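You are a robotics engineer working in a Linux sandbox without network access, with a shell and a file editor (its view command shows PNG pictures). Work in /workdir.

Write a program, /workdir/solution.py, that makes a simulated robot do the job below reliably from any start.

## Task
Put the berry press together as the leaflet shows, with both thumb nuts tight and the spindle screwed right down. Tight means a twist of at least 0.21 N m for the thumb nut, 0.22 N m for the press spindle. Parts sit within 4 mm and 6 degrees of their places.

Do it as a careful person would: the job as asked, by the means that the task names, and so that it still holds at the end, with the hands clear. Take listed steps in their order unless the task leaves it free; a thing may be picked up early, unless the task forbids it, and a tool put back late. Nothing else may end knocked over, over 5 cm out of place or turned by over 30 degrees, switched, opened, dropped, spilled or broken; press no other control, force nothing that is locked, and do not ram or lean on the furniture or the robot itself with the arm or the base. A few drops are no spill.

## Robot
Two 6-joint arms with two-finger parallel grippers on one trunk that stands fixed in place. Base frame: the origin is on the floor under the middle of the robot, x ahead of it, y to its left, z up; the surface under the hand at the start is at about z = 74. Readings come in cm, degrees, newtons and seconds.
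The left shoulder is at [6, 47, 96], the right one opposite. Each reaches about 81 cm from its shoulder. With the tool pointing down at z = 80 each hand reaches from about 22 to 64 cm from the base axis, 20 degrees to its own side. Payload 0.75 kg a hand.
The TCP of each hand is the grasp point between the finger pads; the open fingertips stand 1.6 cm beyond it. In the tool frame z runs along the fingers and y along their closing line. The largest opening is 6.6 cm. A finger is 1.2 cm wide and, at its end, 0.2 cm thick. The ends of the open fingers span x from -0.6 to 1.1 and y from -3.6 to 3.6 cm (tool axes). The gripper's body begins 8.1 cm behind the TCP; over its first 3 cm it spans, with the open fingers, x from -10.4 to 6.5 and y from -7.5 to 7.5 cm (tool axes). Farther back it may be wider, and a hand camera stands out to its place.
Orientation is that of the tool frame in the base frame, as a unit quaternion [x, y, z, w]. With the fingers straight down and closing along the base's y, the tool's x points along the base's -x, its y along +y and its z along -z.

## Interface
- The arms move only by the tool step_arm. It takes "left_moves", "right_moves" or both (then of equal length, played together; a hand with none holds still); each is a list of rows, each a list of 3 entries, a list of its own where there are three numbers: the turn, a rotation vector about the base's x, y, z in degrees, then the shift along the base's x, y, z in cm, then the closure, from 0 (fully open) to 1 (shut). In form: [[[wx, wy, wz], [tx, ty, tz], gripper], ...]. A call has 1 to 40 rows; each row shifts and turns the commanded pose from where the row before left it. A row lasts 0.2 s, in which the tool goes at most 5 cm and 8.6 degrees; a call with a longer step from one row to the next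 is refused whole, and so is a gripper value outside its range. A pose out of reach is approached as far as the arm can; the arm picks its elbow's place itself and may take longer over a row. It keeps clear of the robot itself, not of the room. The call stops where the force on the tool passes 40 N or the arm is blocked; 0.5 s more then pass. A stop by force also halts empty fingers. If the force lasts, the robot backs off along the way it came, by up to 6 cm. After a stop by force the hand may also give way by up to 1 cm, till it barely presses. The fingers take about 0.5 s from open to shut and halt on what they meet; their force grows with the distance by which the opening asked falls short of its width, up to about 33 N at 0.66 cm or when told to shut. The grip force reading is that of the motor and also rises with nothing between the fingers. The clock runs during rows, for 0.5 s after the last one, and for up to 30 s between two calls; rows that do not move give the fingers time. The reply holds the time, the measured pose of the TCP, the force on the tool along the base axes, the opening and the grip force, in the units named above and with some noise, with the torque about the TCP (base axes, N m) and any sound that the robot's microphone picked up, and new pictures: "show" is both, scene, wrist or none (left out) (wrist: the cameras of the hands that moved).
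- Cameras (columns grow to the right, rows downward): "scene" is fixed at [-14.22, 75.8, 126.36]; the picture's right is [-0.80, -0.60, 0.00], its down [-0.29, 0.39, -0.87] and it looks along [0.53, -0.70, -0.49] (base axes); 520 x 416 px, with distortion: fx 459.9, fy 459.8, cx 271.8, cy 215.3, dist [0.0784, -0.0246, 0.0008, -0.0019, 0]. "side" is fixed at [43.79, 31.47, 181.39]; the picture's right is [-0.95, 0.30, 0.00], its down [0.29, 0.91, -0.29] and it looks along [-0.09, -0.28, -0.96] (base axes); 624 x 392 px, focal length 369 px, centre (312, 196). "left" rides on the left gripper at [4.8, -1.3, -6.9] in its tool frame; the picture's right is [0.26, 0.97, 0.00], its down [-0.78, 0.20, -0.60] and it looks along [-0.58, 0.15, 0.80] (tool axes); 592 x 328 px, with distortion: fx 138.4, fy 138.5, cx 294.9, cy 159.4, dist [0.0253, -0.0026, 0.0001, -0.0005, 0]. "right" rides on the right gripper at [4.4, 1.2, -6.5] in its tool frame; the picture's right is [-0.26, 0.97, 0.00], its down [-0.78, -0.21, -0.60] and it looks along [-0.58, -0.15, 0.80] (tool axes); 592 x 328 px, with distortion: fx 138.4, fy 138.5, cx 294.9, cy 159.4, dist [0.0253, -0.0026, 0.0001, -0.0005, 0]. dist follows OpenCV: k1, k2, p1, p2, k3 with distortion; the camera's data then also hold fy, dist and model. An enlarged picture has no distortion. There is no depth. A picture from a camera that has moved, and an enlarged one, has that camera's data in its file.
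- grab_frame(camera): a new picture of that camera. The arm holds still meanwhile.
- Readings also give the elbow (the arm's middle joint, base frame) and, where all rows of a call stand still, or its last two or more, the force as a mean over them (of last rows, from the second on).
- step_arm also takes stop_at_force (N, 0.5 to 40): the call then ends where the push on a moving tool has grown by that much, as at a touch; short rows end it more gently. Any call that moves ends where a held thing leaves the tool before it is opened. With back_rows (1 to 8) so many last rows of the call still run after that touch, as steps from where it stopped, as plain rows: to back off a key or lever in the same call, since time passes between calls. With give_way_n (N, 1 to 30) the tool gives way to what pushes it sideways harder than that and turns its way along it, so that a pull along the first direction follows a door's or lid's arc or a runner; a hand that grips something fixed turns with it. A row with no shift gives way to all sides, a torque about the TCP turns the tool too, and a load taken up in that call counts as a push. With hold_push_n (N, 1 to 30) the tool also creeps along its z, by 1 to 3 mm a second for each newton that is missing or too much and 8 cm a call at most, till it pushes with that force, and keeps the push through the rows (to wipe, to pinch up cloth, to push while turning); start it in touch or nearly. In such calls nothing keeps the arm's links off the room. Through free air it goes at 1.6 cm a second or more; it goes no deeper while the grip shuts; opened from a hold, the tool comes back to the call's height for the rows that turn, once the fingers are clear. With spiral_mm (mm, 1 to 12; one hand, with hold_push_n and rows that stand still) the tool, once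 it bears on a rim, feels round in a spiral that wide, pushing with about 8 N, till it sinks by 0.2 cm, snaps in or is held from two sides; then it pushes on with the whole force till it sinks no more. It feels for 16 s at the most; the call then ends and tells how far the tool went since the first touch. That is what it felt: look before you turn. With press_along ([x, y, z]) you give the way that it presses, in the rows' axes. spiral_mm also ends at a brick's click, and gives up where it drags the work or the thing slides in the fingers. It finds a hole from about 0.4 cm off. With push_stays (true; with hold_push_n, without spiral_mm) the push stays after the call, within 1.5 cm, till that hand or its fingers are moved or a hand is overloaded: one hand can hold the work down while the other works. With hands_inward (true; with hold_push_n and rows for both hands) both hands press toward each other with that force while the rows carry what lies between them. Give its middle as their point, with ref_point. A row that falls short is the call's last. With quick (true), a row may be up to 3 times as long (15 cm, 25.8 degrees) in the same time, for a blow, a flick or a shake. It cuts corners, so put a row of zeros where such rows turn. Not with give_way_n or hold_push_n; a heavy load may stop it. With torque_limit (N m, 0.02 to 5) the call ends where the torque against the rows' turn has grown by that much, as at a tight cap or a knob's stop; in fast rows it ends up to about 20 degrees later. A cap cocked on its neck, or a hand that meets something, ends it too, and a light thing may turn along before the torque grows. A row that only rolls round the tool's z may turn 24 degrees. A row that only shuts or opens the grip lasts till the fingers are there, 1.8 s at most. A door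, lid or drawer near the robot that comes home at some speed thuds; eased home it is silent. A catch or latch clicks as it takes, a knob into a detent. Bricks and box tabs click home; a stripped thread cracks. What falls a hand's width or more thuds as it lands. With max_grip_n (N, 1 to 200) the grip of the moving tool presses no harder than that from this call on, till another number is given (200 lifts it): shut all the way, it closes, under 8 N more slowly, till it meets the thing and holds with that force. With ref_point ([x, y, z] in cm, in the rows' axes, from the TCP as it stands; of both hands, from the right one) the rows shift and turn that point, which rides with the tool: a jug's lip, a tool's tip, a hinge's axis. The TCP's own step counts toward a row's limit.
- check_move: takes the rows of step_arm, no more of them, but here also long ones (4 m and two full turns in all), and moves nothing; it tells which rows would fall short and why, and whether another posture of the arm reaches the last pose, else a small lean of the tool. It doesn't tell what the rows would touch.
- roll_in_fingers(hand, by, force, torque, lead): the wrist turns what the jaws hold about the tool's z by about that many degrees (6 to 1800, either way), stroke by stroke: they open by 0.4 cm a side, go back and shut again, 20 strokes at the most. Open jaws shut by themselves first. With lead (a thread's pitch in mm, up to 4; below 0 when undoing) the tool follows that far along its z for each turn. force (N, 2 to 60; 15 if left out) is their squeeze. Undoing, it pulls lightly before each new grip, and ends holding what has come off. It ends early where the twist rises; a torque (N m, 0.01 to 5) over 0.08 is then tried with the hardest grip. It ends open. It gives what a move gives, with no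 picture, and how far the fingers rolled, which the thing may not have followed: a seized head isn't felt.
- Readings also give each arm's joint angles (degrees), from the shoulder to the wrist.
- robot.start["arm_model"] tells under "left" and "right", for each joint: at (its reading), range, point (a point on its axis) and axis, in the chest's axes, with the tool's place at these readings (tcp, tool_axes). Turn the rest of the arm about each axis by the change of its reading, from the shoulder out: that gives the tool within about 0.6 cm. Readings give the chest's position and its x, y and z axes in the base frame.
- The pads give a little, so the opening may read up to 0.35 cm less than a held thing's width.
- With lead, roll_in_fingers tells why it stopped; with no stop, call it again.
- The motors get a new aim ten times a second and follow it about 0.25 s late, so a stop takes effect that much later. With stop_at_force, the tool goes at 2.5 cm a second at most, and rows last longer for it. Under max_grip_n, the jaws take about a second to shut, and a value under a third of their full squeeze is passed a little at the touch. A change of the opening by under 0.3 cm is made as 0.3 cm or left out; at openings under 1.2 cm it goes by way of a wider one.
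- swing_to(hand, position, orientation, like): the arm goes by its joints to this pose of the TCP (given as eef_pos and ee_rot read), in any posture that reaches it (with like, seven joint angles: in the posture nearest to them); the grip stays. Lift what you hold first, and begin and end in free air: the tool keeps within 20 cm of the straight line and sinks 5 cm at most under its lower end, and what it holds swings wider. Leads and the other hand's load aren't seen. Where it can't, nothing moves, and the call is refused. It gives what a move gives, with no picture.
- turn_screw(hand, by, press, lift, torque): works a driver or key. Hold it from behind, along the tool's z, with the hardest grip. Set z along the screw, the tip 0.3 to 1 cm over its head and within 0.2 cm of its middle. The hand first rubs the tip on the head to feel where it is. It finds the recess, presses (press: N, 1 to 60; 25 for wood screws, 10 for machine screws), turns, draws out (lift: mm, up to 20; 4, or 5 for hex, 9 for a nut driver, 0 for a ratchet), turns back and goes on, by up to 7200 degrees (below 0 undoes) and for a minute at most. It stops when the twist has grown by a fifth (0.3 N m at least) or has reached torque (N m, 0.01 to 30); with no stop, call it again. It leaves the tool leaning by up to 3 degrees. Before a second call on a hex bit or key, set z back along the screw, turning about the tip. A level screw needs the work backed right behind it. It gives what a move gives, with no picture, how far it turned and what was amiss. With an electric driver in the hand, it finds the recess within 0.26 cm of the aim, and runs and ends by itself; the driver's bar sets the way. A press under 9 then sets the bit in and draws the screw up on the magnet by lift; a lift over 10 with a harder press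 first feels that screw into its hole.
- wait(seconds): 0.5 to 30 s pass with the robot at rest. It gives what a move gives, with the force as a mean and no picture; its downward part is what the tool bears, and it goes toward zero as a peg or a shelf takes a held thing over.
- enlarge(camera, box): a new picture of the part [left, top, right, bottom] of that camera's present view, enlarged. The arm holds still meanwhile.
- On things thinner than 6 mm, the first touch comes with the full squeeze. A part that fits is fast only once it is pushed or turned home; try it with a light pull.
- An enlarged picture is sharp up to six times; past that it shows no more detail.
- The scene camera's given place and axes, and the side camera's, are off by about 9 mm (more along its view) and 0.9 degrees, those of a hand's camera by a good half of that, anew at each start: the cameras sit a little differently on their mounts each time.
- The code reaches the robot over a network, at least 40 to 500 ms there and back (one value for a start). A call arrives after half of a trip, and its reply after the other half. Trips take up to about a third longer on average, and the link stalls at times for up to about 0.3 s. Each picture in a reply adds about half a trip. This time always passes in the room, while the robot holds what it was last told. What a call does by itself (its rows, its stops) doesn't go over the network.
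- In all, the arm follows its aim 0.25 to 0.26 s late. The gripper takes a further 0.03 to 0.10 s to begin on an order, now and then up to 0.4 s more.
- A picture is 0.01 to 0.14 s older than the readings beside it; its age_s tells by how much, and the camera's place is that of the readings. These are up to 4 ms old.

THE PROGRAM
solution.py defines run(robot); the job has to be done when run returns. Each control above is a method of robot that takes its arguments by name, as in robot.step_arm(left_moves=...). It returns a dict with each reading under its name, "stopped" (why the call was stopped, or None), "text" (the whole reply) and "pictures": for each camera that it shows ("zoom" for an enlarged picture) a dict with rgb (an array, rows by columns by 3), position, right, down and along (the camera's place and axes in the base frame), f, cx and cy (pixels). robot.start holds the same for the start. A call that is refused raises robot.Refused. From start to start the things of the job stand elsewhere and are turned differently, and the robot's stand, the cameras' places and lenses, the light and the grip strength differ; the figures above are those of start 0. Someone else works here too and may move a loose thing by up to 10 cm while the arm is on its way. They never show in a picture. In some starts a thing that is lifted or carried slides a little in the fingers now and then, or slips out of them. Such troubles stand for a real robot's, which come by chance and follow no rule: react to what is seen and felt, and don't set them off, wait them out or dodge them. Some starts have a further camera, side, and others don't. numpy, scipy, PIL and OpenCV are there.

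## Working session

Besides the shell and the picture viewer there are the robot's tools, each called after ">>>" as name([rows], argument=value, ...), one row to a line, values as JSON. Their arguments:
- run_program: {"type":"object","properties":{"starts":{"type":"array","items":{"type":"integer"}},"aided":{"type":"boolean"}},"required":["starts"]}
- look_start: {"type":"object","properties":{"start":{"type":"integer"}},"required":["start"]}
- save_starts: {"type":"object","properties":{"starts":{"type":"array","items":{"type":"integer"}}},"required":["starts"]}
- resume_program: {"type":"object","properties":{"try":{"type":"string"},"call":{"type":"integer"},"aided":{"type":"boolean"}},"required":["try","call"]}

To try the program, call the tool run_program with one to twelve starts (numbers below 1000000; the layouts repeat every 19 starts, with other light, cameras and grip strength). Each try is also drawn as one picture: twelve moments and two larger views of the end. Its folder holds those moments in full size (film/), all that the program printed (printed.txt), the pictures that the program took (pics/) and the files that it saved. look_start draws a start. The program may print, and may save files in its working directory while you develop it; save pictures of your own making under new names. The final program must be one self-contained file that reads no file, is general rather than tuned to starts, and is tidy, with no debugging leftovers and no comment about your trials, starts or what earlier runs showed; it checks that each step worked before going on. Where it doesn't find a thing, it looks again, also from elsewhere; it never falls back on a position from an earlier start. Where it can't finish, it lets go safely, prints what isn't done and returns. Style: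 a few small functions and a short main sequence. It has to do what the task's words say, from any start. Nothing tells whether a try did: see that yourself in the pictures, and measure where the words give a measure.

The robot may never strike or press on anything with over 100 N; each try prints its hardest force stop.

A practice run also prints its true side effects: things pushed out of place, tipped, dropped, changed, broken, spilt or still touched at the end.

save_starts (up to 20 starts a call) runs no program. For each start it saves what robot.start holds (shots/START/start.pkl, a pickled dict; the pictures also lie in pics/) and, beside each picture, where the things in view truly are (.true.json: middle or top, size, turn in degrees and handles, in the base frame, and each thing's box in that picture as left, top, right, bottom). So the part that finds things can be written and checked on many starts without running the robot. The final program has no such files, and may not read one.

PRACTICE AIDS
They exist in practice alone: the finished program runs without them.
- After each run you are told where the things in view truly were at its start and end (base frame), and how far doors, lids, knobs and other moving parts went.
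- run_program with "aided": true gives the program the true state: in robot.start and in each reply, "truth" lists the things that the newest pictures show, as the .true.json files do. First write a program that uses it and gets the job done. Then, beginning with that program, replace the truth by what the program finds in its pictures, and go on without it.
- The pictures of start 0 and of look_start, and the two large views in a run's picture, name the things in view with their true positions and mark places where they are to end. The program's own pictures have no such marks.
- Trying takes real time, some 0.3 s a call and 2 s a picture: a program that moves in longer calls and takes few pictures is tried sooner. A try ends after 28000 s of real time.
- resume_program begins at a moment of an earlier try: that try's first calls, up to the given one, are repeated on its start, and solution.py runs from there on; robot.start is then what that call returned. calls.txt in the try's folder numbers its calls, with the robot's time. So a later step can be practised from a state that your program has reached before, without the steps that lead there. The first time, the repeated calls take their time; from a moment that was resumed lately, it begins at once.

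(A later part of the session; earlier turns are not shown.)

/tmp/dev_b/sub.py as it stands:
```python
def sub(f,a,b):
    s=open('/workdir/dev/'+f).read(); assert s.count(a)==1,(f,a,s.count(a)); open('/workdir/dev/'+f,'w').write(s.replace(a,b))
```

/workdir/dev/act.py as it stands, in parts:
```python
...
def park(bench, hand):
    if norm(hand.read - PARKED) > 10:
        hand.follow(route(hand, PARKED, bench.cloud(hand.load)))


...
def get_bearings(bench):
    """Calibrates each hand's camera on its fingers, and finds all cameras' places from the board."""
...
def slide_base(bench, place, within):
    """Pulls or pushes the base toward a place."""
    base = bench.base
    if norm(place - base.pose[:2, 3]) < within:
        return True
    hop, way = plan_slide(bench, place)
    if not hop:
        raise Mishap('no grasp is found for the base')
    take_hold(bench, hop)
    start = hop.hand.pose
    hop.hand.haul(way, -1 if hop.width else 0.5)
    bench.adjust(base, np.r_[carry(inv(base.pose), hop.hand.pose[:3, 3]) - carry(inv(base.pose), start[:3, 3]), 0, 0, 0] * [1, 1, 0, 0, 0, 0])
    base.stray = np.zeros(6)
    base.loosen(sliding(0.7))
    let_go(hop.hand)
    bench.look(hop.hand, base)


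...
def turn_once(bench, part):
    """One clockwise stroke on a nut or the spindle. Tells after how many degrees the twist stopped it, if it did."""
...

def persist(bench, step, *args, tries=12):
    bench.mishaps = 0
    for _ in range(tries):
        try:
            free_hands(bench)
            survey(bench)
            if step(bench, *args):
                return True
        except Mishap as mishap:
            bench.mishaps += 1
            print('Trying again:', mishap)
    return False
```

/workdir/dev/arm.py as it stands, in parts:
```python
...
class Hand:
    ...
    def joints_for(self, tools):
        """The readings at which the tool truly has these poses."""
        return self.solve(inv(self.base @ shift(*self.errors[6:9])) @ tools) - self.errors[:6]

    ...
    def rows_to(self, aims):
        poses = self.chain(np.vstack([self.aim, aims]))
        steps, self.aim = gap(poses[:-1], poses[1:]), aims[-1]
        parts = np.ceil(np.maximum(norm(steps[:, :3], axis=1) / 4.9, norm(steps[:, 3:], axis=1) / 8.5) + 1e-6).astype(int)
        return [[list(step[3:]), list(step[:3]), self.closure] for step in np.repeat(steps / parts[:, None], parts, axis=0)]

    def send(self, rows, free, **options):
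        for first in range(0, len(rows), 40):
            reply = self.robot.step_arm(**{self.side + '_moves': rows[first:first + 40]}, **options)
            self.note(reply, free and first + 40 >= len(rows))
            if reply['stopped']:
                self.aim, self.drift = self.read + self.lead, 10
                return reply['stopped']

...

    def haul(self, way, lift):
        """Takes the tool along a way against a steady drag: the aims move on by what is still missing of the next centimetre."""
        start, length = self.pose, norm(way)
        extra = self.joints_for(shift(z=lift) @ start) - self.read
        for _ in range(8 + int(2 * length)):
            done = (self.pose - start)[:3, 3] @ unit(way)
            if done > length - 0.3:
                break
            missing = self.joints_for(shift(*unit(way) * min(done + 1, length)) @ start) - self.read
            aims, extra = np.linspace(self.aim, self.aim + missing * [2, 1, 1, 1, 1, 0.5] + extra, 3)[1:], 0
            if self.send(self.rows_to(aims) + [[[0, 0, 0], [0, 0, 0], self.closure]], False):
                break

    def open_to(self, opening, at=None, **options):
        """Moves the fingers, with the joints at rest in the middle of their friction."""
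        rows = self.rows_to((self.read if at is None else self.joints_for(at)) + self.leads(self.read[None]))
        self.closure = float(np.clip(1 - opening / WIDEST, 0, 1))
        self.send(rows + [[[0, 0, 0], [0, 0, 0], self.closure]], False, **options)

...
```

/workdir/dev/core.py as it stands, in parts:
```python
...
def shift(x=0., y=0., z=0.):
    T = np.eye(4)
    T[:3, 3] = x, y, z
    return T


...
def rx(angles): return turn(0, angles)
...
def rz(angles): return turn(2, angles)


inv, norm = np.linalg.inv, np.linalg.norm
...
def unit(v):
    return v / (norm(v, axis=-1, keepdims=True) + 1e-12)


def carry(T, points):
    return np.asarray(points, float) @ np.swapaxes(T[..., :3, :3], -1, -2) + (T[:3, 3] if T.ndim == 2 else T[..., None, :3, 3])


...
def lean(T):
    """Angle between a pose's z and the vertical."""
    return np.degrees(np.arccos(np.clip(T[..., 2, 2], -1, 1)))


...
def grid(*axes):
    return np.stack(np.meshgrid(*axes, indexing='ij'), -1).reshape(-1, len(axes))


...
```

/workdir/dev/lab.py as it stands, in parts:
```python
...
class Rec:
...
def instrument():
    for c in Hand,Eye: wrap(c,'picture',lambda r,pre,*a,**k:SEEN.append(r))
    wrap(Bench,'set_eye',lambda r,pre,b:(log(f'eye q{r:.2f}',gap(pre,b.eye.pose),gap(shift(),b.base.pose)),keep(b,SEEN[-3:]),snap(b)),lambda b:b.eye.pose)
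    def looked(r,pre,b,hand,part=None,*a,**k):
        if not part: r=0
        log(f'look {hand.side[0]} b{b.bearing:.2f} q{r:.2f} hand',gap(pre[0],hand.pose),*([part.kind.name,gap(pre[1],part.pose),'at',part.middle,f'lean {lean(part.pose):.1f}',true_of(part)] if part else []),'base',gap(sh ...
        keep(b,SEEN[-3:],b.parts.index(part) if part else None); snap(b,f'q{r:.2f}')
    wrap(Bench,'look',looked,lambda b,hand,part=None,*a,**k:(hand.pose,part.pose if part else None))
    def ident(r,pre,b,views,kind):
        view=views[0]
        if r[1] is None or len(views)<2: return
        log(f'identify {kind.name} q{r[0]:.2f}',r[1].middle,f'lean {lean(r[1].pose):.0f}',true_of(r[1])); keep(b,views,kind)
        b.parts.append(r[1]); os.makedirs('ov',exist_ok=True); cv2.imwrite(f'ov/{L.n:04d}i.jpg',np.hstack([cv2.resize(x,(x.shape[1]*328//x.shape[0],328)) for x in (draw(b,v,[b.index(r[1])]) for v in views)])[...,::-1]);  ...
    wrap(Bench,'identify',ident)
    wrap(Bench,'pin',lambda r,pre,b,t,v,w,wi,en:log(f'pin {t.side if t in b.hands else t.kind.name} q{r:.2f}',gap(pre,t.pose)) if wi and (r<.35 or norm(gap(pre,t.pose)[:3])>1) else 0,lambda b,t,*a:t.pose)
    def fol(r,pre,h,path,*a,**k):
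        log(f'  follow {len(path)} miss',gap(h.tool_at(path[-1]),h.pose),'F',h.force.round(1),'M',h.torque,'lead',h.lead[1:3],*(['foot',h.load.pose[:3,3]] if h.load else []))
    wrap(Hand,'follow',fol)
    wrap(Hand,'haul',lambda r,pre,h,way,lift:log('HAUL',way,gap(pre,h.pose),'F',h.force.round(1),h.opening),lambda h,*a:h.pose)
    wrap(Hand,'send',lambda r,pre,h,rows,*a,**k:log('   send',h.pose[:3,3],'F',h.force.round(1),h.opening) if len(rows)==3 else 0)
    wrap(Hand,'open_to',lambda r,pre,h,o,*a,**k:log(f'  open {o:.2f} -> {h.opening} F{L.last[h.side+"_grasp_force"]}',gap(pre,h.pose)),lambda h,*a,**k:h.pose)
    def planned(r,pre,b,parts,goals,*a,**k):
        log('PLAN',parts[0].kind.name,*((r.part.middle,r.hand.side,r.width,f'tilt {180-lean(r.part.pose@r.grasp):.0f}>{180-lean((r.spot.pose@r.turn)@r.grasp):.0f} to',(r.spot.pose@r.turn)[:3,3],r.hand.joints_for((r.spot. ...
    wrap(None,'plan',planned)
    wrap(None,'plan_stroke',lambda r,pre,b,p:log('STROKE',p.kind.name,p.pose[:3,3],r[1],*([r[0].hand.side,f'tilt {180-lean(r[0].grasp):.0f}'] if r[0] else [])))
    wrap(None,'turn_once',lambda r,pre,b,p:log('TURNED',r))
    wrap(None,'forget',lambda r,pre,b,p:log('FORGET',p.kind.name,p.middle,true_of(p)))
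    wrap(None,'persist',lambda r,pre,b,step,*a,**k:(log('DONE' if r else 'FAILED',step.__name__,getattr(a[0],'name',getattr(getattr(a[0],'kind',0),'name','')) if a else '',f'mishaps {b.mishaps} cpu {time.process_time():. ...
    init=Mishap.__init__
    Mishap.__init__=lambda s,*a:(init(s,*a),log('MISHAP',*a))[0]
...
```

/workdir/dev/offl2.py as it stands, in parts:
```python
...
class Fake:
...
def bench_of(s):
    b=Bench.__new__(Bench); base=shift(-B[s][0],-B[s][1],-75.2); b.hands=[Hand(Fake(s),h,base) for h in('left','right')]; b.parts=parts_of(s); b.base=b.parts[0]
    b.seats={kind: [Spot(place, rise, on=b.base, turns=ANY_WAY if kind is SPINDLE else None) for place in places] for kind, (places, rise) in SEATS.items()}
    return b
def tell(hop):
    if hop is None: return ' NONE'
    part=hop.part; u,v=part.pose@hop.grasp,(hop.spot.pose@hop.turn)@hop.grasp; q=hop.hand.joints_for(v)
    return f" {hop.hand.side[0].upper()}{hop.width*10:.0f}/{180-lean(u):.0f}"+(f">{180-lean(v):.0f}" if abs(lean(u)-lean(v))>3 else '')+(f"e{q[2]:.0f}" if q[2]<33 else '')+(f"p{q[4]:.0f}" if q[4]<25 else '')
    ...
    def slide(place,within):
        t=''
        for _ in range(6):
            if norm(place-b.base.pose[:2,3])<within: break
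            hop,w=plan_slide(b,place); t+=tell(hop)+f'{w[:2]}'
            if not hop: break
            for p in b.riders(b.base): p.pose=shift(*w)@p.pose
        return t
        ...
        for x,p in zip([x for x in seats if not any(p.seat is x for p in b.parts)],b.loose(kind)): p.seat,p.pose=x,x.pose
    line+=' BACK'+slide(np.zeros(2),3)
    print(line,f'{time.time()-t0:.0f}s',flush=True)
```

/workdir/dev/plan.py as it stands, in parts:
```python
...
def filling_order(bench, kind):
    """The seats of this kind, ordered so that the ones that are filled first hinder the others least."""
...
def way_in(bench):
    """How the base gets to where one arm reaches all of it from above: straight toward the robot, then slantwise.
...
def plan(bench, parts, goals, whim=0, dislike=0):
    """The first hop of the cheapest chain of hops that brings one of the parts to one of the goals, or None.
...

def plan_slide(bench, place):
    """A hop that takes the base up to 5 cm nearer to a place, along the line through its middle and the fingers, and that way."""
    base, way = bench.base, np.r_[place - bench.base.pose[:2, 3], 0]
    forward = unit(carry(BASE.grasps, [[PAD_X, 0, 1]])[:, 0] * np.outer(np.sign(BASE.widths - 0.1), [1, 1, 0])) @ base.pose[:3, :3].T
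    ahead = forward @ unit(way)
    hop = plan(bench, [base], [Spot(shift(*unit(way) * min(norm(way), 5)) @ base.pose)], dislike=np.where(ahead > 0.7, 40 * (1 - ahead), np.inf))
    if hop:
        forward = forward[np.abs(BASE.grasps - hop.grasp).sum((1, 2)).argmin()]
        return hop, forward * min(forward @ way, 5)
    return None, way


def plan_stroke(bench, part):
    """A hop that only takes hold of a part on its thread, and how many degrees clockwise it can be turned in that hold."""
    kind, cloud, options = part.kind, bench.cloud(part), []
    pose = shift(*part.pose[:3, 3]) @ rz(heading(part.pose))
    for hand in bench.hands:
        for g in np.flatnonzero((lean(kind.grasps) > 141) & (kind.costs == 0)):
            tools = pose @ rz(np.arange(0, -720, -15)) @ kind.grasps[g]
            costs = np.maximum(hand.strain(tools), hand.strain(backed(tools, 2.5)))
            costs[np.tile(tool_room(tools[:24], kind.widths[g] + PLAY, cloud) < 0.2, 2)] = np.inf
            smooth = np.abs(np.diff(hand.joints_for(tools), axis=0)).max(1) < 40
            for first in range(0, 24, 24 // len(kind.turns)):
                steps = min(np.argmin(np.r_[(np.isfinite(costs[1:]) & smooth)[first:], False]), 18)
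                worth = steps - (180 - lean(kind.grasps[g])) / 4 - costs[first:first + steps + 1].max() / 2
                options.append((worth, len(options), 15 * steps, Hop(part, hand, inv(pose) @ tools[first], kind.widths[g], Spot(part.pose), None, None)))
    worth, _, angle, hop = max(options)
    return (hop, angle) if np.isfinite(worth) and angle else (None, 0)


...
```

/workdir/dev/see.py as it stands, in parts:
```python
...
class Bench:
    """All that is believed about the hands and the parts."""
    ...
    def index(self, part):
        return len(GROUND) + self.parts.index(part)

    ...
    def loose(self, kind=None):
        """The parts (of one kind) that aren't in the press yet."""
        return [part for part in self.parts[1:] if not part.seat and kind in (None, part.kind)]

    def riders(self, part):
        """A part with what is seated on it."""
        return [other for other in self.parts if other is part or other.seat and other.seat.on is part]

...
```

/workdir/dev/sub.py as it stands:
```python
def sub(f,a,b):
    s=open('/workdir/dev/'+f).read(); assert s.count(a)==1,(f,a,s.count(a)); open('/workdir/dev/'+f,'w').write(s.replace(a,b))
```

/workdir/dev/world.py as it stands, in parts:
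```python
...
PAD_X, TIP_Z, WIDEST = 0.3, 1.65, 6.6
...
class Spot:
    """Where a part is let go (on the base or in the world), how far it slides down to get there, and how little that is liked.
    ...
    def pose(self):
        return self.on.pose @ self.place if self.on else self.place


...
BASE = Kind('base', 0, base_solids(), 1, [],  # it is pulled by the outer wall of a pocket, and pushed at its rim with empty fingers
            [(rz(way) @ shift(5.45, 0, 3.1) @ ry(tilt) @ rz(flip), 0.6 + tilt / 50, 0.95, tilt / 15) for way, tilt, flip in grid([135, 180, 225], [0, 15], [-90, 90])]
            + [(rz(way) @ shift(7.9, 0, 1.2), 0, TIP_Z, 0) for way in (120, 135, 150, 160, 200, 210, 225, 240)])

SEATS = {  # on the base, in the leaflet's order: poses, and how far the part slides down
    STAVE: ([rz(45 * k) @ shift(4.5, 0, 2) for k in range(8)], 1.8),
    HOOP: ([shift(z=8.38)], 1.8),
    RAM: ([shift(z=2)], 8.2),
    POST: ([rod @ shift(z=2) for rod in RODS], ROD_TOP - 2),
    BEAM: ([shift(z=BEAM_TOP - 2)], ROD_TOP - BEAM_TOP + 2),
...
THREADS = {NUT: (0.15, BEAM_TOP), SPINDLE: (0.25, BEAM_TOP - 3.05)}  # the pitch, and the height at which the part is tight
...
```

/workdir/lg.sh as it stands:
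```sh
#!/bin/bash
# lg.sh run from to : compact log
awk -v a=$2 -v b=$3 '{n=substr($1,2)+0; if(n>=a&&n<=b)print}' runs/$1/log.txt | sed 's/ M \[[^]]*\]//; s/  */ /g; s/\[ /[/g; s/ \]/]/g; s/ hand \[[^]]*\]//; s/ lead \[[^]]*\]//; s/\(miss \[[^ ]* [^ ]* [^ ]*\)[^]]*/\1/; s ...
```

```bash
cd /workdir; ./lg.sh 029_start14 0 1000 | grep -v ' f ' | cut -c1-150 | head -130
```

```text
[69] PLAN base [-1.34 -.04 8.2] left .8999999999999999 tilt 21>21 to [-4.95 -.01 -.] [-51. 58. 60. 5. 43. 43.]
[73] look l b.71 q.77 base [-.13 .2 .12 .05 -.02 -.44] at [-1.47 .16 8.32] lean .1 base [-.08 .17 .15]
[78] send [-5.94 .09 4.29] F [13.8 -10.9 1.9] .8
[79] send [-6.24 .36 4.31] F [24.8 -17.5 -.2] .79
[80] send [-6.46 .5 4.3] F [25.6 -15.8 .6] .77
[81] send [-6.95 .65 4.3] F [27.1 -13. .6] .76
[82] send [-7.64 .63 4.28] F [24.9 -7.2 -.4] .74
[83] STOPPED stopped in row 3 (left hand): the arm was blocked; the commanded pose is now the measured one
[83] send [-8.43 .44 4.24] F [-6.5 5.6 .4] .76
[83] HAUL [-5. -.06 .] [-2.53 .34 -.07 .42 .15 .38] F [-6.5 5.6 .4] .76
[89] look l b.69 q.74 base [.05 -.18 -.01 -.01 -.01 -1.52] at [-3.95 .37 8.31] lean .0 base [-2.56 .34 -1.37]
[89] PLAN base [-3.95 .37 8.31] left .6 tilt 15>15 to [-7.55 .08 .11] [-48. 61. 53. -10. 57. 52.]
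[93] look l b.72 q.75 base [.02 -.01 -.01 .02 -.12 -.04] at [-3.95 .35 8.3] lean .2 base [-2.54 .33 -1.41]
[94] send [-8.11 .41 12.24] F [2.8 -2.4 3.7] 6.6
[97] send [-8.07 .41 4.33] F [-12.8 12.5 1.4] 1.39
[99] send [-8.12 .4 4.33] F [7.2 -3.4 1.6] .5
[100] send [-8.36 .63 4.37] F [4.4 .3 -.6] .5
[101] send [-8.46 .67 4.35] F [26.7 -17.2 .1] .5
[102] send [-9.14 .93 4.34] F [27.7 -15.2 -.8] .49
[103] send [-9.66 .96 4.34] F [28.4 -11.1 .9] .49
[104] send [-10.54 .92 4.29] F [28.3 -6.2 .7] .49
[105] STOPPED stopped in row 3 (left hand): the arm was blocked; the commanded pose is now the measured one
[105] send [-10.91 .83 4.27] F [-11.4 9.1 -.2] .49
[105] HAUL [-5. .11 -.] [-2.83 .44 -.06 .32 -.03 .44] F [-11.4 9.1 -.2] .49
[111] look l b.70 q.75 base [.01 -.01 -. -.02 -. .54] at [-6.77 .77 8.29] lean .2 base [-5.36 .75 -.87]
[111] PLAN base [-6.77 .77 8.29] left .6 tilt 15>15 to [-9. . .1] [-50. 59. 56. -10. 55. 51.]
[115] look l b.67 q.76 base [.01 . -. -.01 -.05 .01] at [-6.77 .77 8.29] lean .2 base [-5.35 .76 -.85]
[120] send [-10.96 .9 4.02] F [14.9 -12.5 .8] .49
[121] send [-11.05 .99 4.04] F [24.4 -18.7 .3] .5
[122] send [-11.72 1.35 4.05] F [18.3 -9. -.4] .49
[123] send [-12.05 1.4 4.05] F [26.1 -10.8 -.1] .49
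[124] send [-12.62 1.34 4.06] F [27.3 -8.7 -.5] .49
[125] STOPPED stopped in row 3 (left hand): the arm was blocked (hand on something outside); the commanded pose is now the measured one
[125] send [-13.55 1.2 4.01] F [-4.4 4. .7] .49
[125] HAUL [-3.63 .05 -.01] [-2.63 .31 -.02 .54 -.24 .57] F [-4.4 4. .7] .49
[131] look l b.67 q.75 base [.05 -.01 -.02 -.02 .01 .6] at [-9.36 1.06 8.26] lean .2 base [-7.94 1.05 -.26]
[131] PLAN base [-9.36 1.06 8.26] right .8999999999999999 tilt 17>17 to [-9. . .07] [54. 59. 57. -11. 53. -72.]
[136] look r b.52 q.77 base [.05 -.18 -.09 -.17 .1 -.01] at [-9.29 .9 8.17] lean .2 base [-7.88 .88 -.26]
[137] send [-13.89 -4.29 11.58] F [-6.8 -9.8 .6] 6.59
[141] send [-12.37 -2.86 3.84] F [15.6 19.1 1.4] .79
[142] send [-12.93 -3.5 3.89] F [14.5 17.2 -.2] .78
[143] send [-13.24 -3.85 3.89] F [18.4 21.5 .2] .76
[143] HAUL [-1.06 -1.05 -.] [-.88 -1.01 .02 .01 -.04 -.03] F [18.4 21.5 .2] .76
[149] look r b.54 q.77 base [-. -. -. .02 -. -.63] at [-10.17 -.1 8.17] lean .2 base [-8.77 -.14 -.89]
[149] DONE slide_base mishaps 0 cpu 13
[149] CHECKPOINT
[149] PLAN base [-10.17 -.1 8.17] left .6 tilt 7>7 to [-12.34 3.36 -.03] [-53. 54. 66. 10. 63. 82.]
[154] look l b.67 q.76 base [-.1 .25 .12 .17 .03 .07] at [-10.27 .12 8.29] lean .1 base [-8.87 .11 -.82]
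[155] send [-13.03 3.79 12.27] F [13. -16.4 -1.1] 6.6
[158] send [-13.06 3.71 4.19] F [-9. 12. 1.6] 1.42
[160] send [-13.11 3.79 4.18] F [13.1 -15.3 4.9] .5
[161] send [-13.37 4.05 4.16] F [19.7 -23.2 -.5] .5
[162] send [-14.03 4.71 4.17] F [18.3 -21.4 -1.2] .49
[163] send [-14.84 5.57 4.16] F [19.8 -22.8 .] .49
[164] send [-15.56 6.27 4.17] F [18.5 -21.5 -.3] .49
[165] send [-16.29 7.02 4.17] F [18.4 -20.9 -.7] .5
[166] send [-16.59 7.34 4.16] F [18.6 -21.3 -.7] .49
[166] HAUL [-3.48 3.59 -.01] [-3.51 3.61 -.03 -.04 .02 -.3] F [18.6 -21.3 -.7] .49
[172] look l b.68 q.72 base [.09 -.23 -.05 -.03 -.04 -.01] at [-13.7 3.51 8.24] lean .1 base [-12.29 3.49 -.83]
[172] PLAN base [-13.7 3.51 8.24] left .6 tilt 8>8 to [-13.5 4.5 .04] [-53. 51. 71. 11. 60. 81.]
[176] look l b.67 q.76 base [.02 -.02 -.05 .05 -.01 .] at [-13.68 3.48 8.18] lean .1 base [-12.27 3.47 -.83]
[178] send [-16.5 7.08 11.99] F [-7.2 9.1 .7] 6.56
[181] send [-16.35 7.06 4.06] F [-7.1 9.8 1.7] 1.34
[183] send [-16.44 7.14 4.06] F [10.2 -13.4 3.9] .5
[184] send [-16.71 7.46 4.07] F [16.5 -19.7 .2] .49
[185] send [-17.39 8.1 4.05] F [18.5 -20.5 -.3] .49
[185] HAUL [-1.09 1.12 -.] [-.98 1. -.02 -.13 -.2 -.3] F [18.5 -20.5 -.3] .49
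[191] look l b.68 q.74 base [.02 -.06 -.01 .02 -.06 -.03] at [-14.65 4.42 8.17] lean .2 base [-13.23 4.41 -.86]
[191] DONE slide_base mishaps 0 cpu 19
[191] CHECKPOINT
[191] PLAN base [-14.65 4.42 8.17] left .0 tilt 15>15 to [-8.49 2.83 -.02] [-54. 50. 78. 15. 41. 141.]
[195] look l b.63 q.78 base [.07 -.01 .01 -.03 -.33 -.08] at [-14.63 4.41 8.17] lean .5 base [-13.17 4.4 -.94]
[200] send [-20.19 7.25 3.73] F [-7.1 9.2 1.6] .0
[201] STOPPED stopped in row 3 (left hand): the force on the tool passed its limit at 40 N (the readings are from after the stop); the commanded pose 
[201] send [-20.34 6.82 3.5] F [-1.8 1.6 -.3] .05
[201] HAUL [4.67 -1.78 .01] [1.02 -.65 .52 .42 .86 .45] F [-1.8 1.6 -.3] .05
[207] pin base q.72 [-1. .64 -.01 -.01 -. -.13]
[207] look l b.61 q.76 base [-1. .65 -.01 -. .01 -.12] at [-14.6 4.41 8.17] lean .5 base [-13.14 4.39 -1.05]
[207] PLAN base [-14.6 4.41 8.17] left .0 tilt 15>15 to [-8.4 2.81 -.02] [-54. 50. 79. 15. 41. 140.]
[211] look l b.66 q.78 base [. .02 . -.01 -.03 .09] at [-14.61 4.43 8.17] lean .5 base [-13.14 4.41 -.97]
[212] send [-21.43 7.45 10.57] F [.8 -1.7 3.4] 6.6
[215] send [-21.19 7.47 2.57] F [-1.8 2.3 -2.3] .79
[217] send [-21.02 7.5 3.02] F [-12.3 11.4 1.2] .0
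[218] send [-20.94 7.21 2.33] F [-17.4 13.7 3.9] .0
[219] send [-19.63 7.43 2.3] F [-18.8 14.3 3.7] .0
[220] send [-18.39 6.81 2.76] F [-18.7 16. 3.4] .0
[221] send [-17.19 6.56 2.6] F [-19.8 14.7 3.6] .0
[222] send [-16.27 6. 2.72] F [-21.4 18.3 3.9] .0
[222] HAUL [4.67 -1.8 .04] [4.83 -1.53 .1 -.49 -.05 1.82] F [-21.4 18.3 3.9] .0
[228] look l b.68 q.80 base [-.51 -.65 -.01 .01 .23 .58] at [-10.26 2.24 8.2] lean .3 base [-8.82 2.23 -.38]
[228] PLAN base [-10.26 2.24 8.2] left .0 tilt 15>15 to [-3.98 1.01 .01] [-52. 57. 65. 13. 47. 145.]
[232] look l b.68 q.80 base [-.01 -.01 -.01 -. .21 -.] at [-10.24 2.23 8.2] lean .1 base [-8.83 2.22 -.39]
[233] send [-17.25 5.37 10.24] F [.3 -.1 2.5] 6.6
[234] send [-17.23 5.39 10.53] F [. -.1 -5.1] 6.6
[235] send [-17.07 5.27 10.46] F [-5.9 9. .] 6.6
[238] send [-16.77 5.1 2.72] F [-3.3 5.5 -.3] .72
[240] send [-16.76 5.12 3.12] F [-14.3 13. 2.4] .0
[241] send [-17. 4.05 2.79] F [-19.7 14.8 5.1] .0
[242] send [-16.04 4.37 2.55] F [-19.6 9.1 3.9] .0
[243] send [-14.13 5.55 2.52] F [-22.8 15.7 3.5] .0
[244] send [-11.16 6.17 2.74] F [-18.9 21.5 3.] .0
[244] HAUL [4.69 -1.74 .02] [5.68 1.13 -.03 .37 -.52 4.29] F [-18.9 21.5 3.] .0
[250] pin base q.77 [-1.91 -2.79 -. .02 .04 -2.75]
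[250] look l b.65 q.82 base [-1.9 -2.8 -. .03 .04 -2.74] at [-6.45 .62 8.2] lean .1 base [-5.06 .56 -3.12]
[250] PLAN base [-6.45 .62 8.2] left .0 tilt 15>15 to [-.09 .01 .01] [-48. 62. 54. 11. 52. 153.]
[254] look l b.68 q.82 base [-.01 .01 .01 .03 .01 .04] at [-6.46 .63 8.21] lean .1 base [-5.06 .57 -3.08]
[258] send [-13.01 3.83 2.82] F [-6.3 8.4 2.1] .86
[260] send [-12.74 3.37 3.45] F [-6.8 7.4 2.4] .0
[261] STOPPED stopped in row 3 (left hand): the force on the tool passed its limit at 40 N (the readings are from after the stop); the commanded pose 
[261] send [-11.41 4.23 3.57] F [1.6 -2.5 1.8] .0
[261] HAUL [4.48 -1.91 .] [1.58 .4 .74 .53 .41 1.51] F [1.6 -2.5 1.8] .0
[267] pin base q.78 [-1.54 -.46 -. -. .08 .06]
[267] look l b.61 q.82 base [-1.53 -.45 . -.01 .05 .07] at [-6.4 .58 8.21] lean .1 base [-5.02 .52 -3.01]
[267] PLAN base [-6.4 .58 8.21] left .0 tilt 15>15 to [-.04 . .01] [-48. 62. 53. 11. 52. 153.]
[271] look l b.70 q.82 base [-. . . -.02 -.05 .06] at [-6.42 .59 8.22] lean .1 base [-5.02 .52 -2.95]
[275] send [-12.83 3.86 2.8] F [-7.3 8.6 2.] .8
[277] send [-11.62 3.9 3.67] F [-7.4 8.8 1.4] .0
[278] STOPPED stopped in row 3 (left hand): the force on the tool passed its limit at 43 N (the readings are from after the stop); the commanded pose 
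[278] send [-11.45 3.98 3.58] F [3.7 -5.3 4.7] .0
[278] HAUL [4.44 -1.88 -.] [1.39 .07 .79 .89 .59 1.62] F [3.7 -5.3 4.7] .0
[284] pin base q.77 [-1.35 -.17 . .01 .12 .4]
[284] look l b.64 q.81 base [-1.34 -.17 . . .1 .4] at [-6.35 .47 8.22] lean .1 base [-4.97 .42 -2.55]
[284] PLAN base [-6.35 .47 8.22] left .0 tilt 15>15 to [-. . .02] [-49. 63. 53. 11. 52. 152.]
[288] look l b.70 q.81 base [-.01 -. -.01 -. -.06 -.01] at [-6.37 .47 8.21] lean .1 base [-4.98 .42 -2.56]
[292] send [-13.02 3.72 2.73] F [-6.1 8.6 2.8] .85
[294] send [-11.77 3.58 3.81] F [-8.8 10.8 1.9] .0
[295] STOPPED stopped in row 3 (left hand): the force on the tool passed its limit at 40 N (the readings are from after the stop); the commanded pose 
[295] send [-11.97 2.8 3.6] F [2.5 -4.2 1.] .0
[295] HAUL [4.39 -1.82 -.01] [1.03 -.9 .76 .37 .55 .12] F [2.5 -4.2 1.] .0
[301] pin base q.78 [-1.02 .89 . -. .09 -.03]
```

```bash
cd /workdir/dev; python - <<'E'
from sub import sub
sub('world.py',"""[(rz(way) @ shift(7.9, 0, 1.2), 0, TIP_Z, 0) for way in (120, 135, 150, 160, 200, 210, 225, 240)])""","""[(rz(way) @ shift(8.3, 0, 1.2), 0, TIP_Z, 0) for way in (125, 140, 220, 235)])""")
s=open('plan.py').read()
a=s.index('def plan_slide'); b=s.index('def plan_stroke')
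s=s[:a]+'''def plan_slide(bench, place):
    """A hop that takes the base up to 5 cm nearer to a place, and that way.

    It goes along the line through the base's middle and the fingers; the arm is stiffest where that line meets its shoulder."""
    base, way = bench.base, np.r_[place - bench.base.pose[:2, 3], 0]
    outward = unit(carry(BASE.grasps, [[PAD_X, 0, 1]])[:, 0] * [1, 1, 0]) @ base.pose[:3, :3].T
    forward, pushing = outward * np.sign(BASE.widths - 0.1)[:, None], BASE.widths == 0
    in_line = np.array([outward @ unit((carry(hand.base, hand.shoulder) - base.middle) * [1, 1, 0]) for hand in bench.hands])
    ahead = forward @ unit(way)
    dislike = np.where(ahead > 0.5, 30 * (1 - ahead) + pushing * (200 * (1 - in_line) + (lean(BASE.grasps) > 160) * 5), np.inf)
    hop = plan(bench, [base], [Spot(shift(*unit(way) * min(norm(way), 5)) @ base.pose)], dislike=dislike)
    if not hop:
        return None, way
    forward = forward[np.abs(BASE.grasps - hop.grasp).sum((1, 2)).argmin()]
    return hop, forward * min(forward @ way + (hop.width == 0), 5)


'''+s[b:]
open('plan.py','w').write(s)
s=open('arm.py').read()
a=s.index('    def haul'); b=s.index('    def open_to')
s=s[:a]+'''    def haul(self, way):
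        """Takes the tool along a way against a steady drag: the aims move on by what is still missing of the next short step."""
        start, length = self.pose, norm(way)
        for _ in range(10 + int(2 * length)):
            done = (self.pose - start)[:3, 3] @ unit(way)
            missing = self.joints_for(shift(*unit(way) * (done + 0.7)) @ start) - self.read
            aims = np.linspace(self.aim, self.aim + missing * [2 if self.hop.width else 1, 1, 1, 1, 1, 0.5], 4)[1:]
            if done > length - 0.3 or self.send(self.rows_to(aims), False):
                break

'''+s[b:]
open('arm.py','w').write(s)
sub('act.py',"hop.hand.haul(way, -1 if hop.width else 0.5)","hop.hand.haul(way)")
sub('lab.py',"lambda r,pre,h,way,lift:","lambda r,pre,h,way:")
sub('offl2.py',"slide(np.zeros(2),3)","slide(np.zeros(2),4)")
E
python offl2.py 1 2 6 & python offl2.py 11 12 14; wait
```

```text
1 (45, 2) [-2.  0.] [-5.5  3.5] beam L32/0 BASE L6/8[-2. -0.] L6/7[-3.5  3.5] STAVE: L25/8#7 L8/0#6 L25/0#1 L8/0#2 L14/8#0 L14/15#3 L14/8#5 L14/15#4 HOOP: R14/15#0 RAM: R24/22#0 POST: L24/22#1 L24/0#0 BEAM: L32/0#0 NUT: R28/8>30#1 R28/8>45#0 SPINDLE: R18/0 L22/15>75#0 BACK L0/22p22[ 3.8 -3.2] 13s
11 (45, 2) [-2.5  0. ] [-6.   3.5] BASE L6/8[-2.5 -0. ] L6/7[-3.5  3.5] STAVE: L25/8#6 L14/15#7 L25/8#2 L14/7#1 L14/0#0 L14/15#3 L14/8#5 L25/8 L14/0#4 HOOP: R14/7e32#0 RAM: R24/9>22#0 POST: L24/22#1 L24/0#0 BEAM: L32/32>0#0 NUT: R28/8#1 R28/8 L28/8#0 SPINDLE: R15/30#0 BACK L0/22p21[ 3.8 -3.2] 13s
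12 (45, -3) [-2. -0.] [-5. -3.] BASE R6/8[-2.  0.] R6/7[-3. -3.] STAVE: L14/0 R25/15#1 L14/30#2 L25/30#7 L14/0 R8/0#6 L14/0 R14/8#0 L14/22#5 L14/0 R14/8#3 L14/15#4 HOOP: R14/0#0 RAM: R24/8#0 POST: L24/15#0 L24/0 R24/0#1 BEAM: L32/30#0 NUT: R28/1>22#0 R28/0#1 SPINDLE: R15/8#0 BACK R0/22p21[3.8 3.2] 19s
2 (50, -8) [-2. -0.] [-5. -3.] BASE R6/0[-2.  0.] R6/7[-3. -3.] STAVE: L14/0 R25/8#1 L14/45e29#2 L14/0 R25/0#7 L14/0 R8/0#6 L14/0 R14/8#0 L14/45#5 L14/0 R14/8#3 L14/0 R14/0#4 HOOP: R14/0#0 RAM: R24/16>8#0 POST: L24/30#0 L24/15 R24/0#1 BEAM: R32/30#0 NUT: R28/2>22#0 R28/0#1 SPINDLE: R18/0 R22/15>75#0 BACK NONE[5. 3.] 26s
14 (55, 2) [-9.  0.] [-14.   5.] beam L32/0 BASE L9/21[-5. -0.] L6/15[-4. -0.] L6/7[-3.5  3.5] L6/7[-1.5  1.5] STAVE: L25/8#7 L8/0#6 L25/0#1 L8/0#2 L14/8#0 L14/8#3 L14/8#5 L14/7#4 HOOP: R14/22e31#0 RAM: R24/30#0 POST: L24/22#1 L24/15#0 BEAM: L32/0#0 NUT: R28/0>22#1 R28/7 L28/8#0 SPINDLE: R22/23>45 R22/15>75#0 BACK R0/22[3.8 3.2] NONE[10.2 -8.2] 14s
6 (55, -3) [-0. -0.] [-9. -9.] ram R24/0 BASE R9/17[-3.5 -3.5] R6/7[-3.5 -3.5] R6/7[-1.9 -1.9] STAVE: L14/0 R25/15#1 L14/0 R8/0#2 L14/0 R25/0#7 L14/0 R8/0#6 L14/0 R14/8#0 L14/45e31#5 L14/0 R14/8#3 L14/8 R14/0#4 HOOP: R14/9>0#0 RAM: R24/8#0 POST: L24/30#0 L24/15 R24/0#1 BEAM: L32/0 R32/0#0 NUT: R28/2>22#0 R28/0#1 SPINDLE: R15/8#0 BACK NONE[9. 9.] 26s
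```

```bash
cd /workdir/dev; python - <<'E'
from sub import sub
sub('world.py',"""[(rz(way) @ shift(8.3, 0, 1.2), 0, TIP_Z, 0) for way in (125, 140, 220, 235)])""","""[(rz(way) @ shift(8.3, 0, 1.2) @ rx(tilt), 0, TIP_Z, 0) for way, tilt in grid([130, 145, 215, 230], [-25, 0, 25])])""")
E
cat > offl7.py <<'E'
from offl2 import *
for s in (1,2,4,6,11,12,14):
    b=bench_of(s); stops,_,_=way_in(b); b.base.pose=shift(*stops[1])
    for kind,seats in b.seats.items():
        for x,p in zip(seats,b.loose(kind)): p.seat,p.pose=x,x.pose
    t=f'{s} {stops[1]}'
    for _ in range(6):
        if norm(b.base.pose[:2,3])<4: break
        hop,w=plan_slide(b,np.zeros(2)); t+=tell(hop)+f'{w[:2]}'
        if not hop: break
        for p in b.riders(b.base): p.pose=shift(*w)@p.pose
    print(t,b.base.pose[:2,3])
E
python offl7.py
```

```text
1 [-5.5  3.5] L0/38[ 3.3 -3.7] [-2.2 -0.2]
2 [-5. -3.] R0/38p21[3.3 3.7] [-1.7  0.7]
4 [-2.5  2.5] [-2.5  2.5]
6 [-9. -9.] R0/38p21[3.3 3.7] R0/38p22[3.3 3.7] [-2.4 -1.5]
11 [-6.   3.5] L0/38[ 3.3 -3.7] [-2.7 -0.2]
12 [-5. -3.] R0/38[3.3 3.7] [-1.7  0.7]
14 [-14.   5.] L0/38[ 3.3 -3.7] L0/22[ 4.1 -2.9] R0/22[4.1 2.9] [-2.5  1.3]
```

```bash
cd /workdir/dev; python - <<'E'
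from sub import sub
sub('act.py','''def persist(bench''','''def tighten(bench, part, stops):
    """Turns on till the part is right down, and two strokes in a row have ended at the twist's limit, the second at once."""
    stops.append(turn_once(bench, part))
    return len(stops) > 1 and None not in stops[-2:] and stops[-1] < 40 and part.pose[2, 3] < THREADS[part.kind][1] + 0.3


def persist(bench''')
sub('act.py',"def persist(bench, step, *args, tries=12):\n    bench.mishaps = 0\n    for _ in range(tries):","def persist(bench, step, *args):\n    bench.mishaps = 0\n    for _ in range(45):")
sub('act.py',"""            print('Trying again:', mishap)
""","""            print('Trying again:', mishap)
            if bench.mishaps > 7:
                break
""")
E
cat > e8.py <<'E'
def job(bench):
    if norm(bench.base.pose[:2,3])<1 and not any(p.seat for p in bench.parts):
        if not persist(bench,make_room): return 'room'
        for stop in way_in(bench)[0]:
            if not persist(bench,slide_base,stop,1.2): return 'slide'
    for kind in SEATS:
        for seat in filling_order(bench,kind):
            if not any(p.seat is seat for p in bench.parts) and not persist(bench,fill,kind,seat): return kind.name
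            if kind in THREADS and not persist(bench,tighten,next(p for p in bench.parts if p.seat is seat),[]): return 'tight '+kind.name
        if kind.name==UNTIL: return 'until'
    if not persist(bench,slide_base,np.zeros(2),4): return 'back'
UNTIL='beam'
@guarded
def run(robot):
    bench=Bench(Rec(robot)); get_bearings(bench)
    print('left:',job(bench))
    for hand in bench.hands: park(bench,hand)
E
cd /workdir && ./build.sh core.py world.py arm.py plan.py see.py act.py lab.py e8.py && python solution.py
```

```text
(no output)
```

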